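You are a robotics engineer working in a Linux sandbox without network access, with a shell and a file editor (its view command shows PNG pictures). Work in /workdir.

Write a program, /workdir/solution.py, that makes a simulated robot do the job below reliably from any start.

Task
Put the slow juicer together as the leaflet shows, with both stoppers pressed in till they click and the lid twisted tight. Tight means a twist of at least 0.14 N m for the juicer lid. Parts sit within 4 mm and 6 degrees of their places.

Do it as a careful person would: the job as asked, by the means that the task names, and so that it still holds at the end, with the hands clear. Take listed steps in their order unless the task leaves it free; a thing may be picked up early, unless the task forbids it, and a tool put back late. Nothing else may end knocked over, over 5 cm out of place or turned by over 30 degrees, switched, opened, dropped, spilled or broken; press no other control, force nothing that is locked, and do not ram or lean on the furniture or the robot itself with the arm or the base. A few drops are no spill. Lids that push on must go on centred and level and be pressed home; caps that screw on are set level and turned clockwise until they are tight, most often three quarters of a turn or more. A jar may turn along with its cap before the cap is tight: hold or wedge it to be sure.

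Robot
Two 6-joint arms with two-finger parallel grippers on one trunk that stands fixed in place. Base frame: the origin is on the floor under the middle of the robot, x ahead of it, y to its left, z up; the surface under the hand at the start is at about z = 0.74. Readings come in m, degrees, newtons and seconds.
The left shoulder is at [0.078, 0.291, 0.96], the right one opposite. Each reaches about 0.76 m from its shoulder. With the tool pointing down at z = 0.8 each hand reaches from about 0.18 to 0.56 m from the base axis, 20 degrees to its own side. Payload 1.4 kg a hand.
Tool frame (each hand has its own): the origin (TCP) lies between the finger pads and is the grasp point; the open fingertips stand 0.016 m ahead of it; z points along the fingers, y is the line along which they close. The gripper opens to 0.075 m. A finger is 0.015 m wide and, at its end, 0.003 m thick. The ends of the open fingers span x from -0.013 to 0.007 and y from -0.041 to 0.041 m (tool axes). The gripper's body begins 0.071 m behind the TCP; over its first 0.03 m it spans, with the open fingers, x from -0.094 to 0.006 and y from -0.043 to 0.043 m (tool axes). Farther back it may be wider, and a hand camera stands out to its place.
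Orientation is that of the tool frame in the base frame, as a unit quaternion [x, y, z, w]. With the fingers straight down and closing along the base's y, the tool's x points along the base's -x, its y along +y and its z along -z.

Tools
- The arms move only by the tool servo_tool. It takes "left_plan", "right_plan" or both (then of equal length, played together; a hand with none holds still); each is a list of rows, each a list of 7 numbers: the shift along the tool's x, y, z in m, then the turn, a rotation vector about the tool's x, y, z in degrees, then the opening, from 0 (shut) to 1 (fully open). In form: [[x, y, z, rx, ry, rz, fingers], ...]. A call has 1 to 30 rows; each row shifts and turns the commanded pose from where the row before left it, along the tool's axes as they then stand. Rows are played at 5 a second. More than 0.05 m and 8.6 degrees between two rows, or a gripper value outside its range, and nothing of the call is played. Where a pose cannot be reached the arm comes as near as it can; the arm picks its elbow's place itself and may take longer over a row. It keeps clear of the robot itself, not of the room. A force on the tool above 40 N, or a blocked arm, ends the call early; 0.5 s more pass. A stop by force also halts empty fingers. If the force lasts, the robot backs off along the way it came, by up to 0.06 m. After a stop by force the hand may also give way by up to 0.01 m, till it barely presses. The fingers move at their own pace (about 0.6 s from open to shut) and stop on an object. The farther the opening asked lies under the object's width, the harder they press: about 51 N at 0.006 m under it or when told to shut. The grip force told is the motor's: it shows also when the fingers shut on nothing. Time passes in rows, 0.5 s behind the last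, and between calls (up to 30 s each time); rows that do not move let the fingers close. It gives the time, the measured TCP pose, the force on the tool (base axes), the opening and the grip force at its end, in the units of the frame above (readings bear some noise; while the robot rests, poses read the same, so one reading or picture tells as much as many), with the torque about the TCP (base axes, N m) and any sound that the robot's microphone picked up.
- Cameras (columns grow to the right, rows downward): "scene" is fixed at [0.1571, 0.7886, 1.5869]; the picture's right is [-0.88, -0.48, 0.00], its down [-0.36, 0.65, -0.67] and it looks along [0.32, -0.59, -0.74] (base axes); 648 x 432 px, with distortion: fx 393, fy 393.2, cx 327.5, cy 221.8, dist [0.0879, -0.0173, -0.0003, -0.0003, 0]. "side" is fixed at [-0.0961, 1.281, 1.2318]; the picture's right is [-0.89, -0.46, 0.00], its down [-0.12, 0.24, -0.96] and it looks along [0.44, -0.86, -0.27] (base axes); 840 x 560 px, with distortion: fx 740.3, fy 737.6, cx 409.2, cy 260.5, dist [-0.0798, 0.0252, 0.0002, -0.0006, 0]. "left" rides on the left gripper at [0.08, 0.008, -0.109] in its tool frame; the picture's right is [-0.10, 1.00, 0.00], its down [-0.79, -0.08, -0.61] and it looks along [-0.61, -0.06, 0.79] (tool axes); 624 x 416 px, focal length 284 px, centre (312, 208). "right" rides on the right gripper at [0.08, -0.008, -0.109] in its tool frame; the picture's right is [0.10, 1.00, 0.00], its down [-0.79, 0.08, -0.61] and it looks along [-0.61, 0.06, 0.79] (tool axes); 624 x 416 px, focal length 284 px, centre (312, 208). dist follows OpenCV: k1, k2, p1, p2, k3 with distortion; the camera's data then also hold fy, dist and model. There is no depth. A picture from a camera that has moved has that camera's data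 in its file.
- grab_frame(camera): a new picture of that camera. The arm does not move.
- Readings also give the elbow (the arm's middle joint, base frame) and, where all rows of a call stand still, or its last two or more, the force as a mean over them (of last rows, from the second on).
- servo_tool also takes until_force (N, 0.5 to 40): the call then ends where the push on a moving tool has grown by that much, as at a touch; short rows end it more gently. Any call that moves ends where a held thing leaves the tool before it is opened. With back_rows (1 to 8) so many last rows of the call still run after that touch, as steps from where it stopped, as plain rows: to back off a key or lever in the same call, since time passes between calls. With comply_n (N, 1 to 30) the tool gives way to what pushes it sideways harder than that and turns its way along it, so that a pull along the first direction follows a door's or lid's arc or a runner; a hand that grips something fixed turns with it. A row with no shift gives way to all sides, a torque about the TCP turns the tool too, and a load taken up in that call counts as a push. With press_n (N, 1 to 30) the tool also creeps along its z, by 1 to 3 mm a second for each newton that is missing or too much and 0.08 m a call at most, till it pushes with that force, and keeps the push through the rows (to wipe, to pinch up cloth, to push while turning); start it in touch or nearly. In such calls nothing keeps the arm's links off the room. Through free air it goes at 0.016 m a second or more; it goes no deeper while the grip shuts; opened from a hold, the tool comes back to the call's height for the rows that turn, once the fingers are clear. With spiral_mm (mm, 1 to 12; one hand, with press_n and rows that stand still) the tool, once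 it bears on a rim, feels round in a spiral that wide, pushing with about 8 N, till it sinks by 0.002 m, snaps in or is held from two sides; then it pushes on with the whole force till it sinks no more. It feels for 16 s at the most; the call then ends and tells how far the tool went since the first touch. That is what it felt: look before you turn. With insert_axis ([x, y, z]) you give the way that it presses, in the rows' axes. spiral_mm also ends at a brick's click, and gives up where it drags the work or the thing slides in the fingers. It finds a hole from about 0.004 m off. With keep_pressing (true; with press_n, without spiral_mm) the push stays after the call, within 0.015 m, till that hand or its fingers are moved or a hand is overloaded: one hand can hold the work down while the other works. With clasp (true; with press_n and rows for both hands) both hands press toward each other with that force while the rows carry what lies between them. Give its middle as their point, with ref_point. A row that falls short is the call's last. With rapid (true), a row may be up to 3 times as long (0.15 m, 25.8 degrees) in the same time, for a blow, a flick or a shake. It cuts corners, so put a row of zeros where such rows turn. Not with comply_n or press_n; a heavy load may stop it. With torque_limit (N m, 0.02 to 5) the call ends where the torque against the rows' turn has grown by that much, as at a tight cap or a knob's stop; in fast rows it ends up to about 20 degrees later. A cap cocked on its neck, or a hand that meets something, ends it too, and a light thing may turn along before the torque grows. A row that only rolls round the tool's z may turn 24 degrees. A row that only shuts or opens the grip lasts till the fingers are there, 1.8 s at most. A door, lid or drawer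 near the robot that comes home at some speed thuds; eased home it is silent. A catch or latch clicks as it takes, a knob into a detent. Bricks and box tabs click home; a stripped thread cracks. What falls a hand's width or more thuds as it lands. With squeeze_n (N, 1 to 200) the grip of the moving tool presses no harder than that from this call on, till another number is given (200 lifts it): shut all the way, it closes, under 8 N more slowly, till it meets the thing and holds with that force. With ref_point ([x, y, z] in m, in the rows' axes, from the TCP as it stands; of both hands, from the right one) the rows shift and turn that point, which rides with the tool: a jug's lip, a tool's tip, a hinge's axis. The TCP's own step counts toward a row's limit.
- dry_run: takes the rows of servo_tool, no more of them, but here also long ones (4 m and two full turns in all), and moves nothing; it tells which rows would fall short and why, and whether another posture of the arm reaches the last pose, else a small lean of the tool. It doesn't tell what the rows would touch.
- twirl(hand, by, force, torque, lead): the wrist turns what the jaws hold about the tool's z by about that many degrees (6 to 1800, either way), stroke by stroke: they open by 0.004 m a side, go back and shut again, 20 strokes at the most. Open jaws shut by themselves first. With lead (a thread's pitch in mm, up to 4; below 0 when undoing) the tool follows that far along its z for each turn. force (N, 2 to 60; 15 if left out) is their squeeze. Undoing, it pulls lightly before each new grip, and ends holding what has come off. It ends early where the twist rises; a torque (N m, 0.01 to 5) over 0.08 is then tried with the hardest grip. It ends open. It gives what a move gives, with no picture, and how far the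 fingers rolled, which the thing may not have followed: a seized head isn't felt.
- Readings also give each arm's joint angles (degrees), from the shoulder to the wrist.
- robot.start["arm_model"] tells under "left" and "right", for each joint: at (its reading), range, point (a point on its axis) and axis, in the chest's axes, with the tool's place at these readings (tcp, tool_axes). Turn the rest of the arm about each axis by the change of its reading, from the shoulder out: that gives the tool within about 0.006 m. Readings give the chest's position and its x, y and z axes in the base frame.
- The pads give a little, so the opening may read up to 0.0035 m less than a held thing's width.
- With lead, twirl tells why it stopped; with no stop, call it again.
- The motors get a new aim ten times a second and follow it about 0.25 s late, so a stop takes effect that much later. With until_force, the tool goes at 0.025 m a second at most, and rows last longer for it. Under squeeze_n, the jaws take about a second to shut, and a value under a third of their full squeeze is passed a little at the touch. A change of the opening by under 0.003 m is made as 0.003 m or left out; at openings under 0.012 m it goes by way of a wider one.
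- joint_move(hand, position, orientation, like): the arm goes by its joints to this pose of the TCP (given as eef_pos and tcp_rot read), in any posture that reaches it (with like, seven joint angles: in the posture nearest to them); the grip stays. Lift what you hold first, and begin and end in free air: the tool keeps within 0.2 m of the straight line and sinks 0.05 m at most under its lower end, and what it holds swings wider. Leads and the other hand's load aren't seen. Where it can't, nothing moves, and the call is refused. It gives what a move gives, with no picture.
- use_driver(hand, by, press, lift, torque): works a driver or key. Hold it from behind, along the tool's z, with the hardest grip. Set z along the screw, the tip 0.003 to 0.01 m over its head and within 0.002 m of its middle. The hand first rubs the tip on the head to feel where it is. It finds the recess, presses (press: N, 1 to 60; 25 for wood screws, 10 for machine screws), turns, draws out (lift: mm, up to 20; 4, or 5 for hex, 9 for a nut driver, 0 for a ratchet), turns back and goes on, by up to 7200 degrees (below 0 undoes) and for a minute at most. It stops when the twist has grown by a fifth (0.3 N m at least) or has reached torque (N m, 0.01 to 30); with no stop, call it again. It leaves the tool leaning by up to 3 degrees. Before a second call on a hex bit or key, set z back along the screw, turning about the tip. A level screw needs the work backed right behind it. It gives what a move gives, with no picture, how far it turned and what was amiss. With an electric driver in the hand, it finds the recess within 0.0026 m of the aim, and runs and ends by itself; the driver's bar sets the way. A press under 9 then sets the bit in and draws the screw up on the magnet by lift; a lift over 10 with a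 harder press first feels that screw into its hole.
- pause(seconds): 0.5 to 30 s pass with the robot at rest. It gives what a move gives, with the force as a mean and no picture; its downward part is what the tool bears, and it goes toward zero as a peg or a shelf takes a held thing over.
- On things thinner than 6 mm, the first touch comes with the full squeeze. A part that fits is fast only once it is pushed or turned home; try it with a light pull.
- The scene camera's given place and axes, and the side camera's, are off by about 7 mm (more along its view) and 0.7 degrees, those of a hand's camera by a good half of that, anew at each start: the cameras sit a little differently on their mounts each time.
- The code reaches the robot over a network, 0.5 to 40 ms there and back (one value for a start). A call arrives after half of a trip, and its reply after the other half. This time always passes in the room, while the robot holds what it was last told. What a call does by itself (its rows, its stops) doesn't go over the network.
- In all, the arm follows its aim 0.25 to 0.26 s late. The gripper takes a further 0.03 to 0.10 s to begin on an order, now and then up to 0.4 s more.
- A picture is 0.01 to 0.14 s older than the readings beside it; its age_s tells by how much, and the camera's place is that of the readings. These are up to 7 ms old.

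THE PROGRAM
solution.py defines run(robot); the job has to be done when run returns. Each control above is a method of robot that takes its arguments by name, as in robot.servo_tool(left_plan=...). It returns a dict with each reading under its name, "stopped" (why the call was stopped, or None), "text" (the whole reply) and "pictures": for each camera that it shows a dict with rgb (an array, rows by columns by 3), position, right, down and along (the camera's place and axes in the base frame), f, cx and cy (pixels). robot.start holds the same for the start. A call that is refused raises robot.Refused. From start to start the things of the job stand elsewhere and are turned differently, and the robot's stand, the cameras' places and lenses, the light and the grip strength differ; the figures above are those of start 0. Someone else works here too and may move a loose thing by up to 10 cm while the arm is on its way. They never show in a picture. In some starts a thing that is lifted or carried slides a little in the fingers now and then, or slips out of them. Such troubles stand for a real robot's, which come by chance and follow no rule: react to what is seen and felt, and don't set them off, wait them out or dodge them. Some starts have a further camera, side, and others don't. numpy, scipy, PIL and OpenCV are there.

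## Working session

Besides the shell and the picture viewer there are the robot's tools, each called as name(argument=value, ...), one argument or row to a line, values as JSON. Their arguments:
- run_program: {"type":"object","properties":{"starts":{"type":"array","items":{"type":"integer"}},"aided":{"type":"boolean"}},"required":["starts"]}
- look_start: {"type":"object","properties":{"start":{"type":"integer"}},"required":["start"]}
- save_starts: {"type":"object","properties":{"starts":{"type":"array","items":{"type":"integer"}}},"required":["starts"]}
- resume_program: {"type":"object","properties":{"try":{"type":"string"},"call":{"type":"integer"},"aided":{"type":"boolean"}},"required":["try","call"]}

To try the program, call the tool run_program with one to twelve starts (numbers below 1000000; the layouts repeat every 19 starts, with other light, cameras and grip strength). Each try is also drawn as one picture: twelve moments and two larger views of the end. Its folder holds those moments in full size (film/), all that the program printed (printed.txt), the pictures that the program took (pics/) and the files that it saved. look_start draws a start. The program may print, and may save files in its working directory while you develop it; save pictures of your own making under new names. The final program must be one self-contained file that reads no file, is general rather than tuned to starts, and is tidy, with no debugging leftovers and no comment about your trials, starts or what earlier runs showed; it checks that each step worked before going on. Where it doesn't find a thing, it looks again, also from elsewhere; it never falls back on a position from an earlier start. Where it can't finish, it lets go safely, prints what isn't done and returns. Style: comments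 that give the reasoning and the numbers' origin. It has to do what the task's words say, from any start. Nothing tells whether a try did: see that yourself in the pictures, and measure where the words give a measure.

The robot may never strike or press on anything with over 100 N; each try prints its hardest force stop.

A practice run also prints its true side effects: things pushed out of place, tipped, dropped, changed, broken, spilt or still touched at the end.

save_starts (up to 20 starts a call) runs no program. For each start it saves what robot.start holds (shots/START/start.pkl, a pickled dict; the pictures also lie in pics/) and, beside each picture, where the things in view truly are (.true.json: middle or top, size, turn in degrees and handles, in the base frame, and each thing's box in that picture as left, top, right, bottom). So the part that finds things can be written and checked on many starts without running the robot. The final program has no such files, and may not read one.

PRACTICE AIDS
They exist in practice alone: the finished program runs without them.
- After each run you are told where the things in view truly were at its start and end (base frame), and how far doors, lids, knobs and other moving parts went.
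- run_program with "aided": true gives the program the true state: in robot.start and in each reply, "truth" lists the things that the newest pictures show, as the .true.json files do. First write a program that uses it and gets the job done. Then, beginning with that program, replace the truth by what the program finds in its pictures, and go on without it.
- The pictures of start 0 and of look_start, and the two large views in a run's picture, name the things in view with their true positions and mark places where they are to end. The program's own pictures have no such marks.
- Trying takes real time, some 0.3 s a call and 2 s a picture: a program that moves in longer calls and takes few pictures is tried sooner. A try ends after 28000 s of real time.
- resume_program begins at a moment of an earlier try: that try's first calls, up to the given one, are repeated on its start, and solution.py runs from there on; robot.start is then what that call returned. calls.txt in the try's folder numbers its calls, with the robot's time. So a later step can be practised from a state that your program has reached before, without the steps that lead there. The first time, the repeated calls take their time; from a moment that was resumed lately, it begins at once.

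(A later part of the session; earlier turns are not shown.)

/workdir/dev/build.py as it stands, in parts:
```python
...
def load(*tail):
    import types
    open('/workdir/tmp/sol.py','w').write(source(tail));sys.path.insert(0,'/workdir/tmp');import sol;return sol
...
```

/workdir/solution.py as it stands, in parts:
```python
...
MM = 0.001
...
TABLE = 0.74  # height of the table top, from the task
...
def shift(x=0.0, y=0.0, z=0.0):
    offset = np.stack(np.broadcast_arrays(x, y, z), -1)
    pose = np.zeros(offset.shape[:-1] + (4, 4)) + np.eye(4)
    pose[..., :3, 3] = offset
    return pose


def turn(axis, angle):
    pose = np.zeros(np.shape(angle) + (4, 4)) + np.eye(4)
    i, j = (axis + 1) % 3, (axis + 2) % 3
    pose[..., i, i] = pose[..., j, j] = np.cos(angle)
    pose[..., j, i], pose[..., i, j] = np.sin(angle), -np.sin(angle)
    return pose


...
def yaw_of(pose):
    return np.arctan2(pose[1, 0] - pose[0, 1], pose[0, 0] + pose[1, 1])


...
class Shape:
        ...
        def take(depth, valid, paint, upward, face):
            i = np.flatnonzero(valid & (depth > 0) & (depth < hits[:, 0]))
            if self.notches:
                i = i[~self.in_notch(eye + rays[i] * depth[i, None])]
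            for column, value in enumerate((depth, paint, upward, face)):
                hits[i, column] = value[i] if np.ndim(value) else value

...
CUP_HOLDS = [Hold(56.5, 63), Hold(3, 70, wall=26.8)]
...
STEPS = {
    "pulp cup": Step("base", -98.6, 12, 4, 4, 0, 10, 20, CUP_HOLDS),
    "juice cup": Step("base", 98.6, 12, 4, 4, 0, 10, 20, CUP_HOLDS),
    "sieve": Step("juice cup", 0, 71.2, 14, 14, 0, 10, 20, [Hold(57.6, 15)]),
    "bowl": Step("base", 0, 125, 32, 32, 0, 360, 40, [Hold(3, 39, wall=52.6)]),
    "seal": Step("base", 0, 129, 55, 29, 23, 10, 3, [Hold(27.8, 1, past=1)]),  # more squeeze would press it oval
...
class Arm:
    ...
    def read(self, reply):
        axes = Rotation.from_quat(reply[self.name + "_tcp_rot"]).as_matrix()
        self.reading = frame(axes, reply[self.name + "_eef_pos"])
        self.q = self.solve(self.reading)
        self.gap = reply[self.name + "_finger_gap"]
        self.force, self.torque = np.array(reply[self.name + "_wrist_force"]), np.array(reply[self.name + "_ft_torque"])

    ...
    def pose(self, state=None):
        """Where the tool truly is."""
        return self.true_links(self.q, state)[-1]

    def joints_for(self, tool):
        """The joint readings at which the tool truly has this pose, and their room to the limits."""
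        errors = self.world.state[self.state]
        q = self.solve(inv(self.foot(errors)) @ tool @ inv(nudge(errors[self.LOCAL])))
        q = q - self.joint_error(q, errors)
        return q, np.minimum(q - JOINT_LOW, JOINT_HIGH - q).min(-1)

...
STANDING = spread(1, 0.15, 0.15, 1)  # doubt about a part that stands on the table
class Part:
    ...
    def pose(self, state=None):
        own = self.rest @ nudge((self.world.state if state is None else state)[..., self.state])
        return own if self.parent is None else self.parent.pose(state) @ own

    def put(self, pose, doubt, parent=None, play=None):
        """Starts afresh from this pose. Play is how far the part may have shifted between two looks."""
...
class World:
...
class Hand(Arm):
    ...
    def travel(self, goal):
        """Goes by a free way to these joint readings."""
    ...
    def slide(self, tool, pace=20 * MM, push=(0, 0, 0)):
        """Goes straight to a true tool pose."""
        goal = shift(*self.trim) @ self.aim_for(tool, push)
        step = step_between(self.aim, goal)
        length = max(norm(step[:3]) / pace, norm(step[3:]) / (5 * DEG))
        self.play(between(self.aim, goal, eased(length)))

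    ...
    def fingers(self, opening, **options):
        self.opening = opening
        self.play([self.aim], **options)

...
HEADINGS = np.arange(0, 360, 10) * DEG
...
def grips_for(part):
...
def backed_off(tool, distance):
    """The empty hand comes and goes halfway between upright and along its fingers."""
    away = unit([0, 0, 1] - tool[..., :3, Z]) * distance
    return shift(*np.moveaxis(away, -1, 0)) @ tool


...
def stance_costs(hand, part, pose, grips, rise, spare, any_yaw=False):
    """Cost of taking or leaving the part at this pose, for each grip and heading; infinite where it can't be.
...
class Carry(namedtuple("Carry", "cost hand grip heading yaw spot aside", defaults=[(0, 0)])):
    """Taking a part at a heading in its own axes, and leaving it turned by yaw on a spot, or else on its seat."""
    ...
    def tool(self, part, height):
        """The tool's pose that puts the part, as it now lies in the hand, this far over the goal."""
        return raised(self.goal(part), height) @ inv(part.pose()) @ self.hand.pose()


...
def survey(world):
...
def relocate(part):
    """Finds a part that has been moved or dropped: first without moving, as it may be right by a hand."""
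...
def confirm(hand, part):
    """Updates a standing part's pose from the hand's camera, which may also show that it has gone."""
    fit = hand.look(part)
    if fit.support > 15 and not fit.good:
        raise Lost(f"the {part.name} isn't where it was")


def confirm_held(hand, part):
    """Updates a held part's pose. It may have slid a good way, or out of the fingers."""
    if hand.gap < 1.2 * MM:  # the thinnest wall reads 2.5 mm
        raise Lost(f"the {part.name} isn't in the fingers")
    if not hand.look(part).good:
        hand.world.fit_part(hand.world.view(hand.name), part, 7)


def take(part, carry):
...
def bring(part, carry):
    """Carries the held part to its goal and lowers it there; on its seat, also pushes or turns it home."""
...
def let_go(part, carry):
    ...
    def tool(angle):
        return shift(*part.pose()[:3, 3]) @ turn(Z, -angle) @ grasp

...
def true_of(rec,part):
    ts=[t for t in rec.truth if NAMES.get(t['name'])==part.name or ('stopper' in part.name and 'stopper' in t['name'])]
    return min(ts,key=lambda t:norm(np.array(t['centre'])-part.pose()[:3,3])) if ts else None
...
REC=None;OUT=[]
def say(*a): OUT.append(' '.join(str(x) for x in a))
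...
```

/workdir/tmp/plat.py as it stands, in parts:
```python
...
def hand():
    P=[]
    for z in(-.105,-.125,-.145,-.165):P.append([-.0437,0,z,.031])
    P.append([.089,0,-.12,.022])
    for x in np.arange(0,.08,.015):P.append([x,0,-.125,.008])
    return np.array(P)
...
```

```bash
cd /workdir && cat src/e_xfind.py dev/build.py dev/trace.py dev/aid.py dev/rec.py dev/replay.py dev/calls.py dev/pics.py dev/t4.py
```

```text
# ---------------------------------------------------------------------------
# Finding a thing anywhere on the table.
# ---------------------------------------------------------------------------

WHOLE_TABLE = np.array([(0.1, -0.75), (0.95, 0.75)])  # a little more than the arms can reach
# Weights of brightness, the two colour differences and edge strength. Shadows make brightness the least sure.
WEIGHTS = np.array([0.6, 1, 1, 0.12], np.float32)


def unexplained(world, view):
    """The picture's colours and edge strength, and a last channel that is 0 where something known is seen."""
    size, rows, columns = 4, *view.covered.shape
    pixels = np.stack(np.meshgrid(np.arange(1.5, columns, size), np.arange(1.5, rows, size)), -1)
    rays = unit(np.dstack([(pixels - view.centre) / view.f, np.ones(pixels.shape[:2])]))
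    known = np.isfinite(cast_scene(world.scene(view), rays.reshape(-1, 3))[:, 0]).reshape(rays.shape[:2])
    known = cv2.resize(known.astype(np.uint8), (columns, rows), interpolation=cv2.INTER_NEAREST)
    free = 1 - cv2.dilate(known | view.covered | view.own_hand, np.ones((5, 5), np.uint8)).astype(np.float32)
    edge = sum(np.sum(slope ** 2, 2) for slope in view.slope(1.0))
    edge /= edge + 9 * np.median(edge)  # half strength at three times the picture's grain
    return np.dstack([view.colour, edge]) * WEIGHTS * free[..., None], free


def expected(shape, pose, points, eyes, blur):
    """What the eyes would see toward these points, on average, if the shape stood at that pose."""
    total = 0
    for eye in apply(inv(pose), eyes):
        rays = unit(apply(inv(pose), points.reshape(-1, 3)) - eye)
        rims, _, paints = shape.outline(eye, blur)
        off = np.full(len(rays), np.inf)
        if CLEAR in paints:
            off = cKDTree(unit(rims[paints == CLEAR] - eye)).query(rays)[0] * norm(eye)
        total += np.c_[PAINT[shape.cast(eye, rays)[:, 1].astype(int)], np.exp(-0.5 * (off / blur) ** 2)]
    return (total * WEIGHTS / len(eyes)).astype(np.float32).reshape(*points.shape[:-1], 4)


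def candidates(world, shape, views, area, count):
    """The likeliest poses of a standing thing, each with a vote from 0 to 1.

    All pictures are laid onto a few level planes and averaged. What truly is there stays sharp in that
    average and the rest smears out, so it can be matched with the same average made from the shape."""
    cell = np.clip(shape.radius / 12, 2.5 * MM, 10 * MM)
    levels = np.linspace(2 * MM, min(shape.height - 1 * MM, 0.085), 4)
    reach = int(shape.radius / cell) + 4

    def planes(xs, ys):
        return np.stack(np.meshgrid(levels, xs, ys, indexing="ij"), -1)[..., [1, 2, 0]]

    places = planes(*(np.arange(low - reach * cell, high + reach * cell, cell) for low, high in area.T))
    places = (places + [0, 0, TABLE]).astype(np.float32)
    total, weight, eyes = 0, 0, []
    for view in views:
        camera = world.camera(view)
        eyes.append(camera[:3, 3] - [*area.mean(0), TABLE])
        pixels = view.pixels(apply(inv(camera).astype(np.float32), places)).reshape(-1, places.shape[2], 2)
        features, free = unexplained(world, view)
        total, weight = total + view.at(features, pixels), weight + view.at(free, pixels)
    # One picture's worth of bare table goes in too, so that a place seen by few counts for less.
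    bare = np.float32([*PAINT[GREY], 0.2]) * WEIGHTS
    seen = ((total + 0.5 * bare) / (weight[..., None] + 0.5)).reshape(*places.shape[:-1], 4)
    channels = 4 if any(cone[5] == CLEAR for cone in shape.cones) else 3
    seen, window, votes = seen[..., :channels], planes(*[np.arange(-reach, reach + 1) * cell] * 2), []
    for yaw in shape.yaws:
        pose = turn(Z, yaw) @ shape.stance
        model = expected(shape, pose, window, np.array(eyes[::len(eyes) // 5 + 1]), cell)[..., :channels]
        near = shape.distance(apply(inv(pose), window.reshape(-1, 3))).reshape(window.shape[:-1]) < 4 * cell
        alike = apart = 0
        for plane, pattern, mask in zip(seen, model, near.any(0, keepdims=True).astype(np.float32).repeat(4, 0)):
            pattern = (pattern - np.average(pattern.reshape(-1, channels), 0, mask.ravel())) * mask[..., None]
            alike += sum(cv2.filter2D(plane[..., k], -1, pattern[..., k]) for k in range(channels))
            apart += (np.sum(pattern ** 2) + cv2.filter2D(np.sum(plane ** 2, 2), -1, mask)
                      - np.sum(cv2.filter2D(plane, -1, mask) ** 2, 2) / mask.sum())
        votes.append(2 * alike / apart)
    yaws, votes = shape.yaws[np.argmax(votes, 0)], np.max(votes, 0)
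    found, spots = [], places[0, ..., :2]
    votes[np.any((spots < area[0]) | (spots > area[1]), -1)] = -1
    for _ in range(count):
        best = np.unravel_index(votes.argmax(), votes.shape)
        found.append((votes[best], shift(*spots[best], TABLE) @ turn(Z, yaws[best]) @ shape.stance))
        votes[norm(spots - spots[best], axis=-1) < max(0.6 * shape.radius, 0.02)] = -1
    return found


def lettering(world, views, side):
    """How bright the tray is where PULP and JUICE would be printed if they were on this side."""
    x, y = np.meshgrid(np.r_[-116:-80:4, 82:118:4], side * np.arange(42, 54, 3))
    points, light = np.c_[x.ravel(), y.ravel(), np.full(x.size, 10)] * MM, []
    for view in views:
        seen = apply(inv(world.camera(view)) @ world.base.pose(), points)
        free = view.shows(seen) & (cast_scene(world.scene(view), unit(seen))[:, 0] > norm(seen, axis=1) - 5 * MM)
        light += list(view.at(view.colour, view.pixels(seen))[free, 0])
    return np.median(light) if light else 0


def find(part, views, area, needed):
    """Looks for a standing part. Each likely place is tried by fitting the part's edges there in all pictures."""
    world, part.known = part.world, False
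    options = candidates(world, part.shape, views, area, 5)
    before, trials = (world.state, world.covariance, part.rest, part.parent), []
    for vote, pose in (option for option in options if option[0] > 0.7 * options[0][0]):
        # The nearest pictures go first. The base has to start with the room cameras, as the arms still err.
        if part is not world.base:
            views = sorted(views, key=lambda view: norm(world.camera(view)[:3, 3] - pose[:3, 3]))
        for yaw in (0, np.pi) if part.name == "bowl" else (0,):
            world.state, world.covariance = (np.copy(array) for array in before[:2])
            part.put(pose @ turn(Z, yaw), spread(3 + 0.06 * part.shape.radius / MM, 0.15, 0.15, 8), play=STANDING)
            fits = [world.fit_part(view, part) for view in views]
            support = np.sqrt([fit.support for fit in fits])
            quality = support @ [fit.quality for fit in fits] / (support.sum() + 5)
            if quality > needed:
                trials.append((quality + 0.3 * vote, (world.state, world.covariance, part.rest, None)))
    world.state, world.covariance, part.rest, part.parent = max([(0, before), *trials], key=lambda trial: trial[0])[1]
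    part.known = bool(trials)
    if part.known and part is world.base and lettering(world, views, 1) > lettering(world, views, -1):
        part.put(part.pose() @ turn(Z, np.pi), STANDING)
    return part.known
import sys,glob
def source(tail=None):
    s=''.join(open(f).read() for f in sorted(glob.glob('/workdir/src/?_*.py')))
    for t in (tail or []):
        if '@' in t:
            import pickle,zlib,base64
            r,n=t.split('@');d=pickle.load(open(f'/workdir/runs/{r}/log.pkl','rb'));n=int(n);m=d['marks'][n];m['call']=n
            last=[e[2] for e in d['log'][:n] if 'left_eef_pos' in e[2]]
            m['start']={**d['start'],**(last[-1] if last else {}),'pictures':{k:None for k in d['start']['pictures']}};m['truth']=m['start'].get('truth')
            s+='\nMARK=%r\n'%base64.b64encode(zlib.compress(pickle.dumps(m)))
        else: s+='\n'+open(f'/workdir/dev/{t}.py').read()
    return s
def load(*tail):
    import types
    open('/workdir/tmp/sol.py','w').write(source(tail));sys.path.insert(0,'/workdir/tmp');import sol;return sol
if __name__=='__main__':
    open('/workdir/solution.py','w').write(source(sys.argv[1:]).rstrip()+'\n');print(len(source(sys.argv[1:]).splitlines()),'lines')
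# development tail: records everything and prints a compact trace
import traceback
REC=None;OUT=[]
def say(*a): OUT.append(' '.join(str(x) for x in a))
def terr(part):
    if not REC.truth or part.name=='leaflet': return ''
    t,tb=true_of(REC,part),true_of(REC,part.world.base)
    if not(t and tb): return ''
    e=apply(part.pose(),[0,0,part.shape.height/2])-apply(part.world.base.pose(),[0,0,.0785])-(np.array(t['centre'])-tb['centre'])
    return ' err%s foot%.0f tilt%s'%(np.round(e*1000).astype(int),(t['foot_top_z'][0]-TABLE)*1000,t['tilt'])
def where(part):
    if not part.step: return terr(part)
    d=offset_of(part)
    return (' off%s lean%.0f'%(d*1000,lean_of(part.pose())/DEG) if norm(d[:2])<.03 else ' at%s'%np.round((part.pose()[:3,3]-[0,0,TABLE])*1000))+terr(part)
def spy(name,after=None,before=None):
    f=globals()[name]
    def g(*a,**k):
        if before: before(*a,**k)
        try: r=f(*a,**k)
        except Trouble as e:
            if not getattr(e,'told',0): say('  !!',REC.n,name,type(e).__name__,e);e.told=1
            raise
        if after: after(r,*a,**k)
        return r
    globals()[name]=g
    for k_,v in FINISH.items():
        if v is f: FINISH[k_]=g
_fit=World.fit_part
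def fit_part(s,view,part,loose=0,shaded=False):
    f=_fit(s,view,part,loose,shaded);part.last='q%.2f n%d j%.0f L%d%s'%(f.quality,f.support,getattr(f,'jar',-1),loose,'S'*shaded);return f
World.fit_part=fit_part
spy('plan_carry',lambda c,p:say('==',REC.n,p.name,c.hand.name,'tilt%.0f cost%.1f'%(np.arccos(-c.grip.tool[2,2])/DEG,c.cost),'' if c.spot is None else 'via %s'%(c.spot[:2,3]*1000)))
spy('confirm',lambda r,h,p:say('    look',REC.n,p.last,where(p),'gap%.1f'%(h.gap*1000)))
spy('confirm_held',lambda r,h,p:say('    held',REC.n,p.last,where(p),'gap%.1f'%(h.gap*1000)))
spy('descend',lambda r,p,c,rest:say('  descend',REC.n,r,'aside',np.array(c.aside)*1000,'F',c.hand.force.round(0)))
spy('relocate',lambda r,p:say('  relocated',REC.n,p.name,where(p)))
spy('seek',lambda r,p,*a:say('  sought',REC.n,p.name,where(p)))
spy('move',lambda r,p:say('  moved',REC.n,p.name,p.done))
spy('assemble',None,lambda p:mark(REC,p.world))
for n_ in('push_seal_home','click_stopper','key_auger','tighten_lid'): spy(n_,lambda r,p,c:say('  finished',REC.n,r,where(p),'F',c.hand.force.round(0),'T',c.hand.torque*10))
for n_ in('take','bring','let_go','survey'): spy(n_)
_run=run
def brief():
    """one line for the console"""
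    s=[]
    for l in OUT:
        w=l.split()
        if w[0]=='!!': s.append('[%s %s]'%(w[1],' '.join(w[4:])[:60]))
        elif w[0]=='descend' and w[2]=='False': s.append('x')
        elif w[0]=='moved': s.append(''.join(x[:3] for x in w[2:-1])+('' if w[-1]=='True' else '?'))
        elif w[0] in('sought','CRASH'): s.append('<%s>'%' '.join(w[:4]))
    return ' '.join(s)
def run(robot):
    global REC
    REC=Rec(robot,say);t0=time.time()
    try:
        if 'MARK' in globals(): resumed(restore(REC))
        else: _run(REC)
    except Trouble as e: say('END',e)
    except Exception: say('CRASH',traceback.format_exc()[-900:]);print(OUT[-1][-500:])
    REC.save();open('trace.txt','w').write('\n'.join(OUT)+'\n')
    print(brief());print('calls',REC.n,'real %.0f cpu %.0f'%(time.time()-t0,time.process_time()))
def resumed(W):
    for n in STEPS:
        if not W.parts[n].done: assemble(W.parts[n])
NAMES={'juicer base':'base','juice cup':'juice cup','pulp cup':'pulp cup','cup sieve':'sieve','juicer bowl':'bowl','shaft seal':'seal','wiper cage':'cage','juicing screen':'screen','auger':'auger','hopper':'hopper','pusher':'pusher','juicer lid':'lid'}
np.set_printoptions(precision=1,suppress=True,linewidth=220)
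def true_poses(truth):
    out={};st=['pulp stopper','juice stopper']
    for t in truth:
        n=st.pop(0) if t['name']=='spout stopper' else NAMES.get(t['name'])
        if n: out[n]=shift(t['centre'][0],t['centre'][1],t['foot_top_z'][0])@turn(Z,t['yaw']*DEG)
    return out
def draw_fits(rgb,fits,z=1.5):
    im=cv2.resize(rgb[:,:,::-1],None,fx=z,fy=z,interpolation=cv2.INTER_CUBIC)
    for f in fits:
        if not hasattr(f,'edges'): continue
        uv=f.edges.view.pixels(apply(f.pose,f.edges.points))
        for u,c,w in zip(uv,f.credit,f.edges.weights):
            cv2.circle(im,tuple(np.round(((u+.5)*z-.5)*4).astype(int).tolist()),3,(0,0,255) if c<.25 else (0,255,0) if w==1 else (255,255,0),-1,cv2.LINE_AA,2)
        cv2.putText(im,'%.2f'%f.quality,tuple((uv.mean(0)*z).astype(int).tolist()),0,.5,(0,255,255) if getattr(f,'good',1) else (255,0,255),1)
    return im
import pickle,time
class Rec:
    """records replies; gives the truth for printing"""
    def __init__(s,robot,say=print):
        s.say=say;s.robot=robot;s.start=robot.start;s.log=[];s.truth=robot.start.get('truth');s.n=0;s.pic=0;s.marks={}
    def __getattr__(s,name):
        f=getattr(s.robot,name)
        def call(**k):
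            r=f(**k);s.n+=1
            if r.get('pictures'): s.pic+=1
            if r.get('truth'): s.truth=r['truth']
            odd={a:b for a,b in r.items() if not a.startswith(('left_','right_')) and 'allow a turn' not in a and not a.startswith('stop') and a not in('taken','time','text','pictures','truth','stopped','chest position','chest axes')}
            if odd or r.get('stopped'): s.say('   [%d]'%s.n,(r.get('stopped') or '')[:90],odd or '')
            c={a:b for a,b in r.items() if a!='pictures'}
            c['pictures']={n:{a:(cv2.imencode('.png',b)[1] if a=='rgb' else b) for a,b in p.items()} for n,p in r.get('pictures',{}).items()}
            s.log.append((name,k,c));return r
        return call
    def save(s,**more): pickle.dump(dict(start=s.start,log=s.log,marks=s.marks,**more),open('log.pkl','wb'))
def true_of(rec,part):
    ts=[t for t in rec.truth if NAMES.get(t['name'])==part.name or ('stopper' in part.name and 'stopper' in t['name'])]
    return min(ts,key=lambda t:norm(np.array(t['centre'])-part.pose()[:3,3])) if ts else None
def report(rec,part,tag='',fit=None,hand=None):
    b=part.world.base;s='%-9s [%d]'%(tag,rec.n)
    st=step_between(seat_of(part),part.pose()) if part.step else np.zeros(6)
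    d=part.pose()[:3,3]-seat_of(part)[:3,3]
    s+=' est-seat %s lean %.1f'%(d*1000,lean_of(part.pose())/DEG) if norm(d[:2])<.03 else ''
    if rec.truth:
        t,tb=true_of(rec,part),true_of(rec,b)
        if t and tb:
            e=apply(part.pose(),[0,0,part.shape.height/2])-apply(b.pose(),[0,0,.0785])-(np.array(t['centre'])-tb['centre'])
            s+=' err %s true foot %.0f tilt %s yaw %s'%(e*1000,(t['foot_top_z'][0]-TABLE)*1000,t['tilt'],t['yaw'])
    if fit is not None: s+=' q %.2f n %d jar %.0f'%(fit.quality,fit.support,getattr(fit,'jar',-1))
    if hand: s+=' gap %.1f F %s'%(hand.gap*1000,hand.force.round(0))
    print(s)

def mark(rec,W):
    nm=lambda p:p and p.name
    rec.marks[rec.n]=dict(state=W.state.copy(),cov=W.covariance.copy(),table=W.table,
        parts={n:dict({k:v for k,v in vars(p).items() if k not in('world','shape','step','parent')},parent=nm(p.parent)) for n,p in W.parts.items()},
        arms={a.name:dict(aim=a.aim,opening=a.opening,q_seen=a.q_seen,load=nm(a.load)) for a in W.arms})
def restore(rec):
    import base64,zlib
    m=pickle.loads(zlib.decompress(base64.b64decode(MARK)));rec.n=m['call'];rec.log=[('x',{},{'pictures':{}})]*rec.n
    rec.start=dict(m['start'],**{k:v for k,v in rec.start.items() if k!='pictures'});rec.truth=rec.truth or m['truth']
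    W=World(rec);W.table=m['table'];W.state=m['state'];W.covariance=m['cov'];by={**W.parts,**{a.name:a for a in W.arms},None:None}
    for n,d in m['parts'].items(): vars(W.parts[n]).update(d,parent=by[d['parent']])
    for a in W.arms: d=m['arms'][a.name];vars(a).update(d,load=by[d['load']])
    return W
import sys,pickle,glob,cv2,numpy as np
sys.path.insert(0,'/workdir/dev');sys.path.insert(0,'/workdir')
class Fake:
    def __init__(s,start): s.start=start
def survey(S,start):
    """world + views from a recorded survey"""
    d=pickle.load(open(glob.glob(f'/workdir/runs/01[78]_start{start}/log.pkl')[0],'rb'))
    W=S.World(Fake(d['start']));views=[];truth={}
    for h in W.arms:
        W.fit_fingers(W.view(h.name,d['start']['pictures'][h.name]))
    for t in d['start']['truth']: truth[(t['name'],tuple(t['centre']))]=t
    for n,k,r in d['log']:
        if 'left_eef_pos' in r:
            for h in W.arms: h.read(r)
        for t in r.get('truth') or []: truth[(t['name'],tuple(t['centre']))]=t
        for c,p in r['pictures'].items():
            p=dict(p,rgb=cv2.imdecode(p['rgb'],1));v=W.view(c,p);v.rgb=p['rgb'];views.append(v)
    return W,views,list(truth.values())
class Replay:
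    """plays a recorded try back from a mark, whatever the program asks"""
    def __init__(s,d,n): s.d=d;s.n=n;s.start=d['start']
    def __getattr__(s,name):
        def call(**k):
            nm,kk,r=s.d['log'][s.n];s.n+=1
            assert nm==name,(s.n,nm,name)
            return dict(r,pictures={c:dict(p,rgb=cv2.imdecode(p['rgb'],1)) for c,p in r['pictures'].items()})
        return call
def at_call(S,run,call):
    """the world at the last mark before this call, with the arms read at the call; and that call's view"""
    d=pickle.load(open(f'/workdir/runs/{run}/log.pkl','rb'));n=max(k for k in d['marks'] if k<call);m=d['marks'][n]
    W=S.World(Fake(d['start']));W.table=m['table'];W.state=m['state'];W.covariance=m['cov'];by={**W.parts,**{a.name:a for a in W.arms},None:None}
    for k,x in m['parts'].items(): vars(W.parts[k]).update(x,parent=by[x['parent']])
    for a in W.arms: x=m['arms'][a.name];vars(a).update(x,load=by[x['load']])
    last=[e[2] for e in d['log'][:call] if 'left_eef_pos' in e[2]][-1]
    for a in W.arms: a.read(last)
    v=None
    for c,p in d['log'][call-1][2]['pictures'].items():
        p=dict(p,rgb=cv2.imdecode(p['rgb'],1));v=W.view(c,p);v.rgb=p['rgb']
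    return W,v,d
import sys,pickle,numpy as np
np.set_printoptions(precision=1,suppress=True,linewidth=200)
d=pickle.load(open(f'runs/{sys.argv[1]}/log.pkl','rb'));a,b=int(sys.argv[2]),int(sys.argv[3]);names=sys.argv[4:]
for i,(n,k,r) in enumerate(d['log'],1):
    if a<=i<=b:
        s='%d %s'%(i,n[:5])
        for h in('left','right'):
            if h+'_plan' in k: s+=' %s%d pos%s gap%.1f/%.0fN F%s Tz%.2f'%(h[0],len(k[h+'_plan']),(np.array(r[h+'_eef_pos'])-[0,0,.74])*1000,r[h+'_finger_gap']*1000,r[h+'_finger_force'],np.round(r[h+'_wrist_force']).astype(int),r[h+'_ft_torque'][2])
        for t in r.get('truth') or []:
            if any(x in t['name'] for x in names): s+=' | %s %s %.0f/%s y%.0f'%(t['name'][-5:],(np.array(t['centre'][:2])*1000).astype(int),(t['foot_top_z'][0]-.74)*1000,t['tilt'],t['yaw'])
        print(s,r.get('heard') or '',(r.get('stopped') or '')[15:60])
import sys,pickle,cv2,numpy as np;sys.path.insert(0,'dev')
from view import *
d=pickle.load(open(f'runs/{sys.argv[1]}/log.pkl','rb'));ims=[]
crop=eval(sys.argv[4]) if len(sys.argv)>4 else (0,624,0,416,1)
for i,(n,k,r) in enumerate(d['log'],1):
    if r['pictures'] and i in eval(sys.argv[2]):
        for c,p in r['pictures'].items():
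            im=cv2.imdecode(p['rgb'],1)[:,:,::-1]
            if c in('left','right'): im=im[crop[2]:crop[3],crop[0]:crop[1]][::-1,::-1]
            ims.append(lab(cv2.resize(im,None,fx=crop[4],fy=crop[4],interpolation=cv2.INTER_CUBIC),f'{i} {c}'))
grid(ims,int(sys.argv[3]),'tmp/a.png');print(len(ims))
from replay import *
import build,time;S=build.load('aid');from sol import *
import truthlib
def world_for(i):
    d=pickle.load(open(glob.glob(f'/workdir/runs/01[78]_start{i+19}/log.pkl')[0],'rb'))
    W=World(Fake(d['start']));truth={(t['name'],tuple(t['centre'])):t for r in [d['start']]+[e[2] for e in d['log']] for t in r.get('truth') or []};truth=list(truth.values())
    for n,T in true_poses(truth).items(): W.parts[n].put(T,STANDING)
    for t in truth:
        if 'leaflet' in t['name']: W.parts['leaflet'].put(shift(*t['centre'][:2],TABLE)@turn(Z,t['yaw']*DEG)@shift(y=-.098)@SHAPES['leaflet'].stance,STANDING)
    for h in W.arms: h.q=h.joints_for(tool_at(.22,.5*h.side,1.02,30*DEG*h.side,15*DEG))[0]
    W.table=footprint(np.vstack([apply(p.pose(),p.shape.skin) for p in W.known_parts() if p.step]))
    return W
def tilt(c): return np.arccos(-c.grip.tool[2,2])/DEG
if __name__=='__main__':
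  for i in map(int,sys.argv[1:]):
    W=world_for(i);t0=time.time();line=''
    for n in STEPS:
        p=W.parts[n];line+=' '+n.replace(' ','')[:7]+':'
        for k in range(3):
            c=plan_carry(p)
            if not np.isfinite(c.cost): line+='XXX';break
            line+='%s%.0f/%.0f'%(c.hand.name[0],tilt(c),c.cost)
            if c.spot is None: break
            line+='>';p.put(c.goal(p),STANDING)
        p.put(seat_of(p),STANDING)
    print(i,'%.0fs'%(time.time()-t0),line,flush=True)
```

```bash
cd /workdir && ls runs | tail -20 && for s in 41 42; do echo "--- $s"; cat runs/024_start$s/trace.txt | cut -c1-200 | tail -25; cat runs/024_start$s/printed.txt | tail -8 | cut -c1-400; ls runs/024_start$s; done
```

```text
020_start38
021_start38
021_start40
021_start41
021_start42
021_start43
021_start46
022_start46
023_start38
023_start40
023_start41
023_start42
023_start43
023_start46
024_start38
024_start40
024_start41
024_start42
024_start43
024_start46
--- 41
== 38 pulp cup left tilt55 cost2.7 
    look 41 q0.52 n127 j2 L1  at[355. 411.  -0.] err[-1  2 -1] foot0 tilt0 gap75.0
    look 43 q0.53 n139 j1 L1  at[355. 411.   0.] err[-1  2 -1] foot0 tilt0 gap75.0
    look 46 q0.50 n143 j1 L1  at[355. 411.   0.] err[-1  2 -1] foot0 tilt0 gap75.0
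    held 50 q0.61 n114 j0 L1  at[353. 410.  39.] err[-1  1  1] foot37 tilt1 gap56.0
    held 53 q0.55 n88 j0 L1  off[-2.   0.4 15.7] lean1 err[0 0 0] foot27 tilt1 gap56.0
    held 56 q0.53 n88 j0 L1  off[-0.2 -0.2 10.3] lean0 err[-1  0 -1] foot23 tilt0 gap56.0
    held 60 q0.58 n74 j1 L1  off[ 0.5 -0.5  0.3] lean0 err[-1  0 -1] foot13 tilt0 gap56.0
  descend 60 True aside [0. 0.] F [ 0. -0.  0.]
    look 64 q0.59 n114 j1 L1  off[ 0.8 -1.4 -0. ] lean0 err[-1 -1 -1] foot12 tilt0 gap67.1
  moved 64 pulp cup True
== 64 juice cup right tilt25 cost4.4 via [ 440. -140.]
    look 67 q0.58 n70 j2 L1  at[ 527. -390.    0.] err[-2 -1 -1] foot0 tilt0 gap74.7
    look 69 q0.61 n79 j2 L1  at[ 527. -390.    0.] err[-2 -1 -1] foot0 tilt0 gap74.7
    look 72 q0.58 n88 j2 L1  at[ 527. -391.    0.] err[-1 -1 -1] foot0 tilt0 gap74.7
    held 76 q0.57 n69 j0 L1  at[ 525. -390.   39.] err[-2 -1  1] foot37 tilt0 gap55.7
   [77] stopped in row 6 (right hand): the held thing left the tool; the commanded pose is now the {'heard': 'thud'}
  !! 77 bring Lost a part has slipped out of the fingers
   [83]  {'heard': 'thud, thud'}
  !! 103 seek Trouble the juice cup is nowhere to be seen standing
END the juice cup is nowhere to be seen standing
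pulcup [77 a part has slipped out of the fingers] [103 the juice cup is nowhere to be seen standing]
calls 103 real 277 cpu 62
calls.txt
film
film.png
log.pkl
pics
printed.txt
solution.py
trace.txt
--- 42
== 38 pulp cup left tilt35 cost1.4 
    look 40 q0.59 n127 j1 L1  at[318. 108.  -0.] err[-3  2 -1] foot0 tilt0 gap74.5
    look 42 q0.55 n148 j0 L1  at[318. 108.  -0.] err[-3  2 -1] foot0 tilt0 gap74.5
    look 45 q0.52 n172 j1 L1  at[318. 108.  -0.] err[-3  2 -1] foot0 tilt0 gap74.5
    held 49 q0.57 n131 j0 L1  at[318. 108.  39.] err[-2  1  0] foot38 tilt1 gap54.8
    held 51 q0.36 n102 j2 L1  off[ 1.4  0.  21.3] lean0 err[1 2 0] foot33 tilt0 gap54.8
    held 54 q0.35 n96 j1 L1  off[-0.9  0.7 10.9] lean1 err[1 1 0] foot22 tilt1 gap54.8
    held 58 q0.37 n89 j0 L1  off[ 0.8 -0.8 -0.3] lean1 err[ 1  1 -1] foot12 tilt0 gap54.8
  descend 58 True aside [0. 0.] F [0. 1. 5.]
    look 62 q0.48 n108 j1 L1  off[ 0.2 -0.2 -0.3] lean1 err[ 1  2 -1] foot12 tilt0 gap67.0
  moved 62 pulp cup True
== 62 juice cup right tilt25 cost1.3 
    look 65 q0.69 n69 j2 L1  at[ 268. -165.    0.] err[-1  0 -1] foot0 tilt0 gap74.0
    look 67 q0.68 n78 j2 L1  at[ 267. -165.    0.] err[-1  0 -1] foot0 tilt0 gap74.0
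    look 70 q0.66 n87 j6 L1  at[ 267. -165.    0.] err[-1 -1 -1] foot0 tilt0 gap74.0
   [73] stopped in row 5 (right hand): the held thing left the tool; the commanded pose is now the 
  !! 73 take Lost a part has slipped out of the fingers
  !! 97 seek Trouble the juice cup is nowhere to be seen standing
END the juice cup is nowhere to be seen standing
pulcup [73 a part has slipped out of the fingers] [97 the juice cup is nowhere to be seen standing]
calls 97 real 254 cpu 52
calls.txt
film
film.png
log.pkl
pics
printed.txt
solution.py
trace.txt
```

```bash
cd /workdir && grep -h "left the tool\|slipped" runs/*/trace.txt | cut -c1-220; grep -l "left the tool" runs/*/trace.txt; python3 - <<'E'
import pickle,glob
for f in sorted(glob.glob('/workdir/runs/02[0-4]*/log.pkl')):
    d=pickle.load(open(f,'rb'))
    for i,(n,k,r) in enumerate(d['log'],1):
        if r.get('stopped') and 'left the tool' in r['stopped']:
            print(f,i,r['time']);print(r['text'][:900]);print()
E
```

```text
   [198] stopped in row 3 (left hand): the held thing left the tool; the commanded pose is now the  
  !! 198 bring Lost a part has slipped out of the fingers
   [156] stopped in row 8 (left hand): the held thing left the tool; the commanded pose is now the  {'heard': 'thud'}
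  !! 156 bring Lost a part has slipped out of the fingers
   [175] stopped in row 5 (left hand): the held thing left the tool; the commanded pose is now the  
  !! 175 take Lost a part has slipped out of the fingers
   [97] stopped in row 5 (right hand): the held thing left the tool; the commanded pose is now the 
  !! 97 take Lost a part has slipped out of the fingers
   [77] stopped in row 6 (right hand): the held thing left the tool; the commanded pose is now the {'heard': 'thud'}
  !! 77 bring Lost a part has slipped out of the fingers
   [73] stopped in row 5 (right hand): the held thing left the tool; the commanded pose is now the 
  !! 73 take Lost a part has slipped out of the fingers
runs/023_start38/trace.txt
runs/023_start42/trace.txt
runs/023_start46/trace.txt
runs/024_start41/trace.txt
runs/024_start42/trace.txt
/workdir/runs/023_start38/log.pkl 198 270.8
time: 270.8
left_eef_pos: [0.5866, 0.1457, 0.9236]
left_tcp_rot: [0.082, 0.951, -0.047, 0.294]
left_wrist_force: [-0.5, 0.3, -0.3]
left_ft_torque: [0.03, -0.01, 0.0]
left_finger_gap: 0.0148
left_finger_force: 0.0
left_joint angles: [16.2, 41.9, 0.0, 64.3, 39.2, 91.3, 6.0]
left_elbow: [0.2481, 0.245, 1.157]
right_eef_pos: [0.2228, -0.5058, 1.0224]
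right_tcp_rot: [0.292, 0.945, -0.038, 0.145]
right_wrist_force: [0.9, -0.3, -0.1]
right_ft_torque: [-0.01, -0.04, -0.03]
right_finger_gap: 0.068
right_finger_force: 0.0
right_joint angles: [-52.6, -7.1, 0.0, 101.0, 70.0, 84.1, -17.4]
right_elbow: [0.0521, -0.2899, 1.2221]
left joints allow a turn about the tool's z of: [120.0, -110.0]
chest position: [-0.0, -0.0, 0.96]
chest axes: [[1.0, 0.0, 0.0], [0.0, 1.0, 0.0], [0.0, 0.0, 1.0]]
stopped in row 3 (left hand): the held thing left the tool; the commanded pose is now the measured one

/workdir/runs/023_start42/log.pkl 156 230.3
time: 230.3
left_eef_pos: [0.4032, -0.0108, 0.9501]
left_tcp_rot: [0.377, 0.903, -0.079, 0.19]
left_wrist_force: [-2.1, 1.7, -2.1]
left_ft_torque: [-0.02, -0.07, 0.02]
left_finger_gap: 0.0105
left_finger_force: 0.0
left_joint angles: [42.0, 30.5, 0.0, 73.2, 52.6, 88.7, -3.0]
left_elbow: [0.1739, 0.1971, 1.187]
right_eef_pos: [0.2258, -0.4932, 1.0209]
right_tcp_rot: [0.241, 0.963, -0.03, 0.114]
right_wrist_force: [0.1, -0.2, 0.6]
right_ft_torque: [0.03, -0.01, 0.0]
right_finger_gap: 0.0678
right_finger_force: 0.1
right_joint angles: [-49.0, -5.9, 0.0, 99.9, 73.2, 85.4, -20.4]
right_elbow: [0.0551, -0.2952, 1.2229]
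left joints allow a turn about the tool's z of: [120.0, -120.0]
chest position: [-0.0, 0.0001, 0.9598]
chest axes: [[1.0, 0.0, 0.0], [0.0, 1.0, 0.0], [0.0, 0.0, 1.0]]
heard: thud
stopped in row 8 (left hand): the held thing left the tool; the commanded pose is now the measured o

/workdir/runs/023_start42/log.pkl 175 251.8
time: 251.8
left_eef_pos: [0.3878, -0.0391, 0.7975]
left_tcp_rot: [-0.153, 0.955, 0.059, 0.248]
left_wrist_force: [-1.8, 1.6, 0.8]
left_ft_torque: [-0.01, -0.03, 0.02]
left_finger_gap: 0.0081
left_finger_force: 0.1
left_joint angles: [51.2, 48.3, 0.0, 78.5, 44.2, 118.2, 67.2]
left_elbow: [0.196, 0.1307, 1.1361]
right_eef_pos: [0.226, -0.4932, 1.0209]
right_tcp_rot: [0.241, 0.963, -0.03, 0.114]
right_wrist_force: [-1.6, -0.1, -0.3]
right_ft_torque: [-0.02, 0.03, -0.01]
right_finger_gap: 0.0678
right_finger_force: 0.1
right_joint angles: [-48.9, -5.8, 0.0, 99.9, 73.2, 85.4, -20.4]
right_elbow: [0.056, -0.2951, 1.2231]
left joints allow a turn about the tool's z of: [190.0, -50.0]
chest position: [-0.0, 0.0001, 0.9598]
chest axes: [[1.0, 0.0, 0.0], [0.0, 1.0, 0.0], [0.0, 0.0, 1.0]]
stopped in row 5 (left hand): the held thing left the tool; the commanded pose is now the measured one

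/workdir/runs/023_start46/log.pkl 97 154.2
time: 154.2
left_eef_pos: [0.2187, 0.5042, 1.0272]
left_tcp_rot: [-0.22, 0.963, 0.053, 0.144]
left_wrist_force: [0.8, 0.4, 0.0]
left_ft_torque: [0.03, -0.06, 0.0]
left_finger_gap: 0.0669
left_finger_force: 0.0
left_joint angles: [-51.6, -8.8, 0.0, 101.4, 70.6, 84.4, -25.1]
left_elbow: [0.0471, 0.284, 1.2211]
right_eef_pos: [0.2479, -0.0636, 0.8136]
right_tcp_rot: [-0.614, 0.768, 0.135, 0.126]
right_wrist_force: [0.8, 1.0, -1.6]
right_ft_torque: [0.02, -0.03, -0.02]
right_finger_gap: 0.0502
right_finger_force: 0.1
right_joint angles: [48.3, 12.1, 0.0, 132.0, 18.8, 77.3, -27.1]
right_elbow: [0.11, -0.244, 1.2181]
right joints allow a turn about the tool's z of: [150.0, -50.0]
chest position: [-0.0002, -0.0, 0.9601]
chest axes: [[1.0, 0.0, 0.0], [0.0, 1.0, 0.0], [0.0, 0.0, 1.0]]
stopped in row 5 (right hand): the held thing left the tool; the commanded pose is now the measured one

/workdir/runs/024_start41/log.pkl 77 146.6
time: 146.6
left_eef_pos: [0.228, 0.5019, 1.0218]
left_tcp_rot: [-0.246, 0.959, 0.048, 0.134]
left_wrist_force: [0.7, 1.4, 1.3]
left_ft_torque: [0.01, 0.01, 0.03]
left_finger_gap: 0.0671
left_finger_force: 0.0
left_joint angles: [-49.7, -6.9, 0.0, 100.9, 70.3, 85.7, -20.3]
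left_elbow: [0.0529, 0.2911, 1.2218]
right_eef_pos: [0.5036, -0.2739, 0.9565]
right_tcp_rot: [-0.029, 0.967, -0.002, 0.255]
right_wrist_force: [0.6, -0.9, 0.0]
right_ft_torque: [0.02, -0.03, 0.01]
right_finger_gap: 0.0277
right_finger_force: 0.1
right_joint angles: [3.9, 20.6, 0.0, 87.6, 42.3, 91.3, 0.2]
right_elbow: [0.173, -0.2918, 1.207]
right joints allow a turn about the tool's z of: [120.0, -120.0]
chest position: [0.0001, 0.0001, 0.9601]
chest axes: [[1.0, 0.0, 0.0], [0.0, 1.0, 0.0], [0.0, 0.0, 1.0]]
heard: thud
stopped in row 6 (right hand): the held thing left the tool; the commanded pose is now the measured o

/workdir/runs/024_start42/log.pkl 73 133.0
time: 133.0
left_eef_pos: [0.2205, 0.4951, 1.0174]
left_tcp_rot: [-0.244, 0.962, 0.031, 0.119]
left_wrist_force: [-0.4, -0.2, -1.5]
left_ft_torque: [0.02, -0.04, 0.01]
left_finger_gap: 0.067
left_finger_force: 0.0
left_joint angles: [-50.3, -6.8, 0.0, 101.6, 72.1, 84.9, -21.3]
left_elbow: [0.0532, 0.2911, 1.2221]
right_eef_pos: [0.2661, -0.1703, 0.859]
right_tcp_rot: [-0.424, 0.881, 0.094, 0.184]
right_wrist_force: [-1.8, -1.1, -0.5]
right_ft_torque: [0.05, -0.02, 0.03]
right_finger_gap: 0.0351
right_finger_force: 0.0
right_joint angles: [29.4, -10.9, 0.0, 143.6, 25.2, 80.7, -20.2]
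right_elbow: [0.034, -0.3152, 1.2191]
right joints allow a turn about the tool's z of: [150.0, -100.0]
chest position: [-0.0, 0.0001, 0.9598]
chest axes: [[1.0, 0.0, 0.0], [0.0, 1.0, 0.0], [0.0, 0.0, 1.0]]
stopped in row 5 (right hand): the held thing left the tool; the commanded pose is now the measured one
```

```bash
cd /workdir && python3 dev/calls.py 023_start46 95 101 sieve | cut -c1-170; python3 dev/calls.py 023_start42 152 160 seal| cut -c1-170;  python3 dev/calls.py 023_start42 172 178 seal| cut -c1-170; python3 dev/calls.py 023_start38 193 201 seal| cut -c1-170; python3 dev/calls.py 024_start42 70 77 "juice cup"| cut -c1-170; python3 dev/calls.py 024_start41 74 84 "juice cup"| cut -c1-170; for r in 023_start46 024_start42 024_start41; do grep -E "^ *(96|97|98|72|73|74|76|77|78)[ .:]" runs/$r/calls.txt | cut -c1-100 | head -0; done; head -c 600 runs/024_start42/calls.txt
```

```text
95 servo r3 pos[247.3 -63.6  32.8] gap75.0/0N F[1 0 0] Tz-0.02 | sieve [255 -60] 0/0 y-23  
96 servo r1 pos[247.8 -63.4  33.3] gap56.1/18N F[1 0 1] Tz-0.03 | sieve [255 -60] 0/0 y-23  
97 servo r5 pos[247.9 -63.6  73.6] gap50.2/0N F[ 1  1 -2] Tz-0.02 | sieve [229 -65] -7/23 y36  5 (right hand): the held thing left the tool;
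98 servo r1 pos[248.  -63.6  73.5] gap60.3/0N F[-1 -1  1] Tz0.01 | sieve [232 -53] 0/0 y107  
99 grab_ | sieve [232 -53] 0/0 y107  
100 grab_ | sieve [232 -53] 0/0 y107  
101 grab_ | sieve [232 -53] 0/0 y107  
152 servo l1 pos[314.5 -80.9  19.3] gap25.4/2N F[ 0 -1  0] Tz-0.01 |  seal [314 -86] 0/0 y167  
153 servo l5 pos[314.2 -80.   57.7] gap25.4/2N F[ 0  0 -1] Tz-0.01 |  seal [314 -86] 38/0 y167  
154 grab_ |  seal [314 -86] 38/0 y167  
155 grab_ |  seal [314 -86] 38/0 y167  
156 servo l16 pos[403.2 -10.8 210.1] gap10.5/0N F[-2  2 -2] Tz0.02 |  seal [392 -41] 0/2 y180 thud 8 (left hand): the held thing left the tool; 
157 servo l1 pos[403.3 -10.7 210.4] gap20.0/0N F[0 0 1] Tz0.04 |  seal [392 -41] 0/0 y180  
158 grab_ |  seal [392 -41] 0/0 y180  
159 grab_ |  seal [392 -41] 0/0 y180  
160 grab_ |  seal [392 -41] 0/0 y180  
172 grab_ |  seal [392 -41] 0/0 y180  
173 servo l3 pos[388.2 -40.2  19.3] gap45.9/0N F[ 0 -1  1] Tz0.01 |  seal [392 -41] 0/0 y180  
174 servo l1 pos[388.6 -40.6  19.3] gap25.4/2N F[-2  0  0] Tz-0.02 |  seal [392 -40] 1/0 y180  
175 servo l5 pos[387.8 -39.1  57.5] gap8.1/0N F[-2  2  1] Tz0.02 |  seal [392 -39] 0/0 y180  5 (left hand): the held thing left the tool; 
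176 servo l1 pos[388.1 -38.9  57.6] gap18.6/0N F[0 1 0] Tz-0.02 |  seal [392 -39] 0/0 y180  
177 grab_ |  seal [392 -39] 0/0 y180  
178 grab_ |  seal [392 -39] 0/0 y180  
193 servo l3 pos[583.8 145.7 174.5] gap27.5/6N F[ 1 -2  4] Tz0.10 |  seal [588 144] 154/1 y-136  
194 grab_ |  seal [588 144] 154/1 y-136  
195 servo l3 pos[582.4 144.6 179.2] gap27.5/3N F[-1  0 -6] Tz-0.05 |  seal [588 144] 154/0 y-136  
196 servo l3 pos[582.5 145.9 179.4] gap27.5/4N F[ 1 -1 -6] Tz-0.02 |  seal [588 144] 154/0 y-136  
197 grab_ |  seal [588 144] 154/0 y-136  
198 servo l3 pos[586.6 145.7 183.6] gap14.8/0N F[0 0 0] Tz0.00 |  seal [588 145] 154/0 y-136  3 (left hand): the held thing left the tool; 
199 servo l1 pos[586.6 145.7 183.5] gap24.8/0N F[-1  0  0] Tz0.01 |  seal [588 145] 154/0 y-136  
200 grab_ |  seal [588 145] 154/0 y-136  
201 grab_ |  seal [588 145] 154/0 y-136  
70 grab_ | e cup [ 268 -164] 0/0 y-89  
71 servo r3 pos[ 265.8 -169.3   78.7] gap74.0/0N F[ 1  1 -1] Tz-0.03 | e cup [ 268 -164] 0/0 y-89  
72 servo r1 pos[ 266.2 -169.5   78.6] gap56.2/16N F[0 1 0] Tz0.03 | e cup [ 268 -164] 0/0 y-89  
73 servo r5 pos[ 266.1 -170.3  119. ] gap35.1/0N F[-2 -1  0] Tz0.03 | e cup [ 218 -100] -8/89 y-124  5 (right hand): the held thing left the tool;
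74 servo r1 pos[ 266.3 -169.9  119.3] gap45.1/0N F[1 0 0] Tz0.01 | e cup [ 217 -101] -9/89 y-125  
75 grab_ | e cup [ 217 -101] -9/89 y-125  
76 grab_ | e cup [ 217 -101] -9/89 y-125  
77 grab_ | e cup [ 217 -101] -9/89 y-125  
74 servo r1 pos[ 532.8 -393.6   89.8] gap55.7/18N F[ 0 -1  1] Tz0.02 | e cup [ 537 -389] 0/0 y9  
75 servo r5 pos[ 532.  -393.   128.1] gap55.7/18N F[ 0  0 -2] Tz0.02 | e cup [ 536 -389] 37/0 y9  
76 grab_ | e cup [ 536 -389] 37/0 y9  
77 servo r19 pos[ 503.6 -273.9  216.5] gap27.7/0N F[ 1 -1  0] Tz0.01 | e cup [ 581 -460] -3/88 y15 thud 6 (right hand): the held thing left the tool;
78 servo r1 pos[ 503.6 -273.9  216.5] gap37.8/0N F[1 1 0] Tz0.02 | e cup [ 585 -564] -14/88 y-94  
79 grab_ | e cup [ 585 -564] -14/88 y-94  
80 grab_ | e cup [ 585 -569] -14/88 y-94  
81 grab_ | e cup [ 584 -576] -11/88 y-94  
82 grab_ | e cup [ 584 -580] -9/88 y-94  
83 servo r6 pos[ 570.9 -356.9  217.3] gap37.8/0N F[6 0 1] Tz0.00 | e cup [ 515 -813] -753/88 y-48 thud, thud 
84 grab_ | e cup [ 515 -812] -753/88 y-48  
1 3.8 s servo_tool
2 6.6 s servo_tool
3 6.7 s grab_frame
4 6.8 s grab_frame
5 9.8 s servo_tool
6 9.8 s grab_frame
7 12.2 s servo_tool
8 12.2 s grab_frame
9 14.6 s servo_tool
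10 14.7 s grab_frame
11 18.2 s servo_tool
12 18.3 s grab_frame
13 20.7 s servo_tool
14 20.7 s grab_frame
15 22.9 s servo_tool
16 22.9 s grab_frame
17 25.3 s servo_tool
18 25.4 s grab_frame
19 27.4 s servo_tool
20 27.4 s grab_frame
21 31.4 s servo_tool
22 34.4 s servo_tool
23 34.4 s grab_frame
24 36.8 s servo_tool
25 36.8 s grab_frame
26 39.2 s servo_tool
27 39.2 s grab_frame
28 42.8 s servo_tool
29 42.9 s grab_frame
30 45.
```

```bash
cd /workdir && cat > dev/exp10.py <<'E'
# how well do the different grips hold, and how do parts land when they slip
def _run(robot):
    W=World(robot);survey(W);out=set();names=['juice cup','pulp cup','sieve','screen','juice cup','pulp cup','hopper','pusher','auger','cage','juice stopper','lid','seal']
    count=0;rng=np.random.default_rng(int(abs(robot.start['left_eef_pos'][0])*1e4))
    for k in range(32):
        p=W.parts[names[k%len(names)]]
        if p.name in out: continue
        step=STEPS[p.name];kind=''
        if 'cup' in p.name:
            h=rng.integers(2);sq=[20,45][rng.integers(2)];step=step._replace(holds=[CUP_HOLDS[h]],squeeze=sq);kind='%s%d'%('AW'[h],sq)
        p.step=step;grips=grips_for(p)
        costs=np.array([stance_costs(h,p,p.pose(),grips,.1,9*MM) for h in W.arms])+np.array([[g.cost] for g in grips])
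        if not np.isfinite(costs.min()): continue
        a,g,h=np.unravel_index(costs.argmin(),costs.shape);spot=shift(*p.pose()[:2,3],TABLE)@turn(Z,yaw_of(p.pose()))
        c=Carry(0,W.arms[a],grips[g],HEADINGS[h],0,spot);hand=c.hand;t0=true_of(REC,p)['centre'];stage='take'
        try:
            take(p,c);stage='up';count+=1
            hand.travel(hand.joints_for(c.tool(p,.1))[0]);confirm_held(hand,p);stage='down'
            bring(p,c);let_go(p,c);hand.slide(backed_off(hand.pose(),.05));confirm(hand,p);say('ok',p.name,kind)
        except Lost as e:
            held=hand.load is not None;hand.load=None;hand.fingers(min(hand.gap+.01,.075));robot.pause(seconds=2);robot.grab_frame(camera='scene')
            t=true_of(REC,p);s='%s n%d %s %s %s held%d tcp%.0f moved%s foot%.0f tilt%s'%(REC.n,count,p.name,kind,stage,held,(hand.pose()[2,3]-TABLE)*1000,np.round((np.array(t['centre'])-t0)[:2]*1000),(t['foot_top_z'][0]-TABLE)*1000,t['tilt'])
            if held: print(s)
            say('SLIP',s)
            if t['tilt']<5:
                try: relocate(p)
                except Trouble: out.add(p.name);p.known=True
            else:
                out.add(p.name);p.put(shift(*t['centre'][:2],TABLE),STANDING)
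        except Trouble as e:
            say('T',e)
            if hand.load: break
    print('carries',count)
def brief(): return ''
E
python3 dev/build.py aid rec trace exp10 && python3 -c "import ast;ast.parse(open('/workdir/solution.py').read())"
```

```text
1833 lines
```

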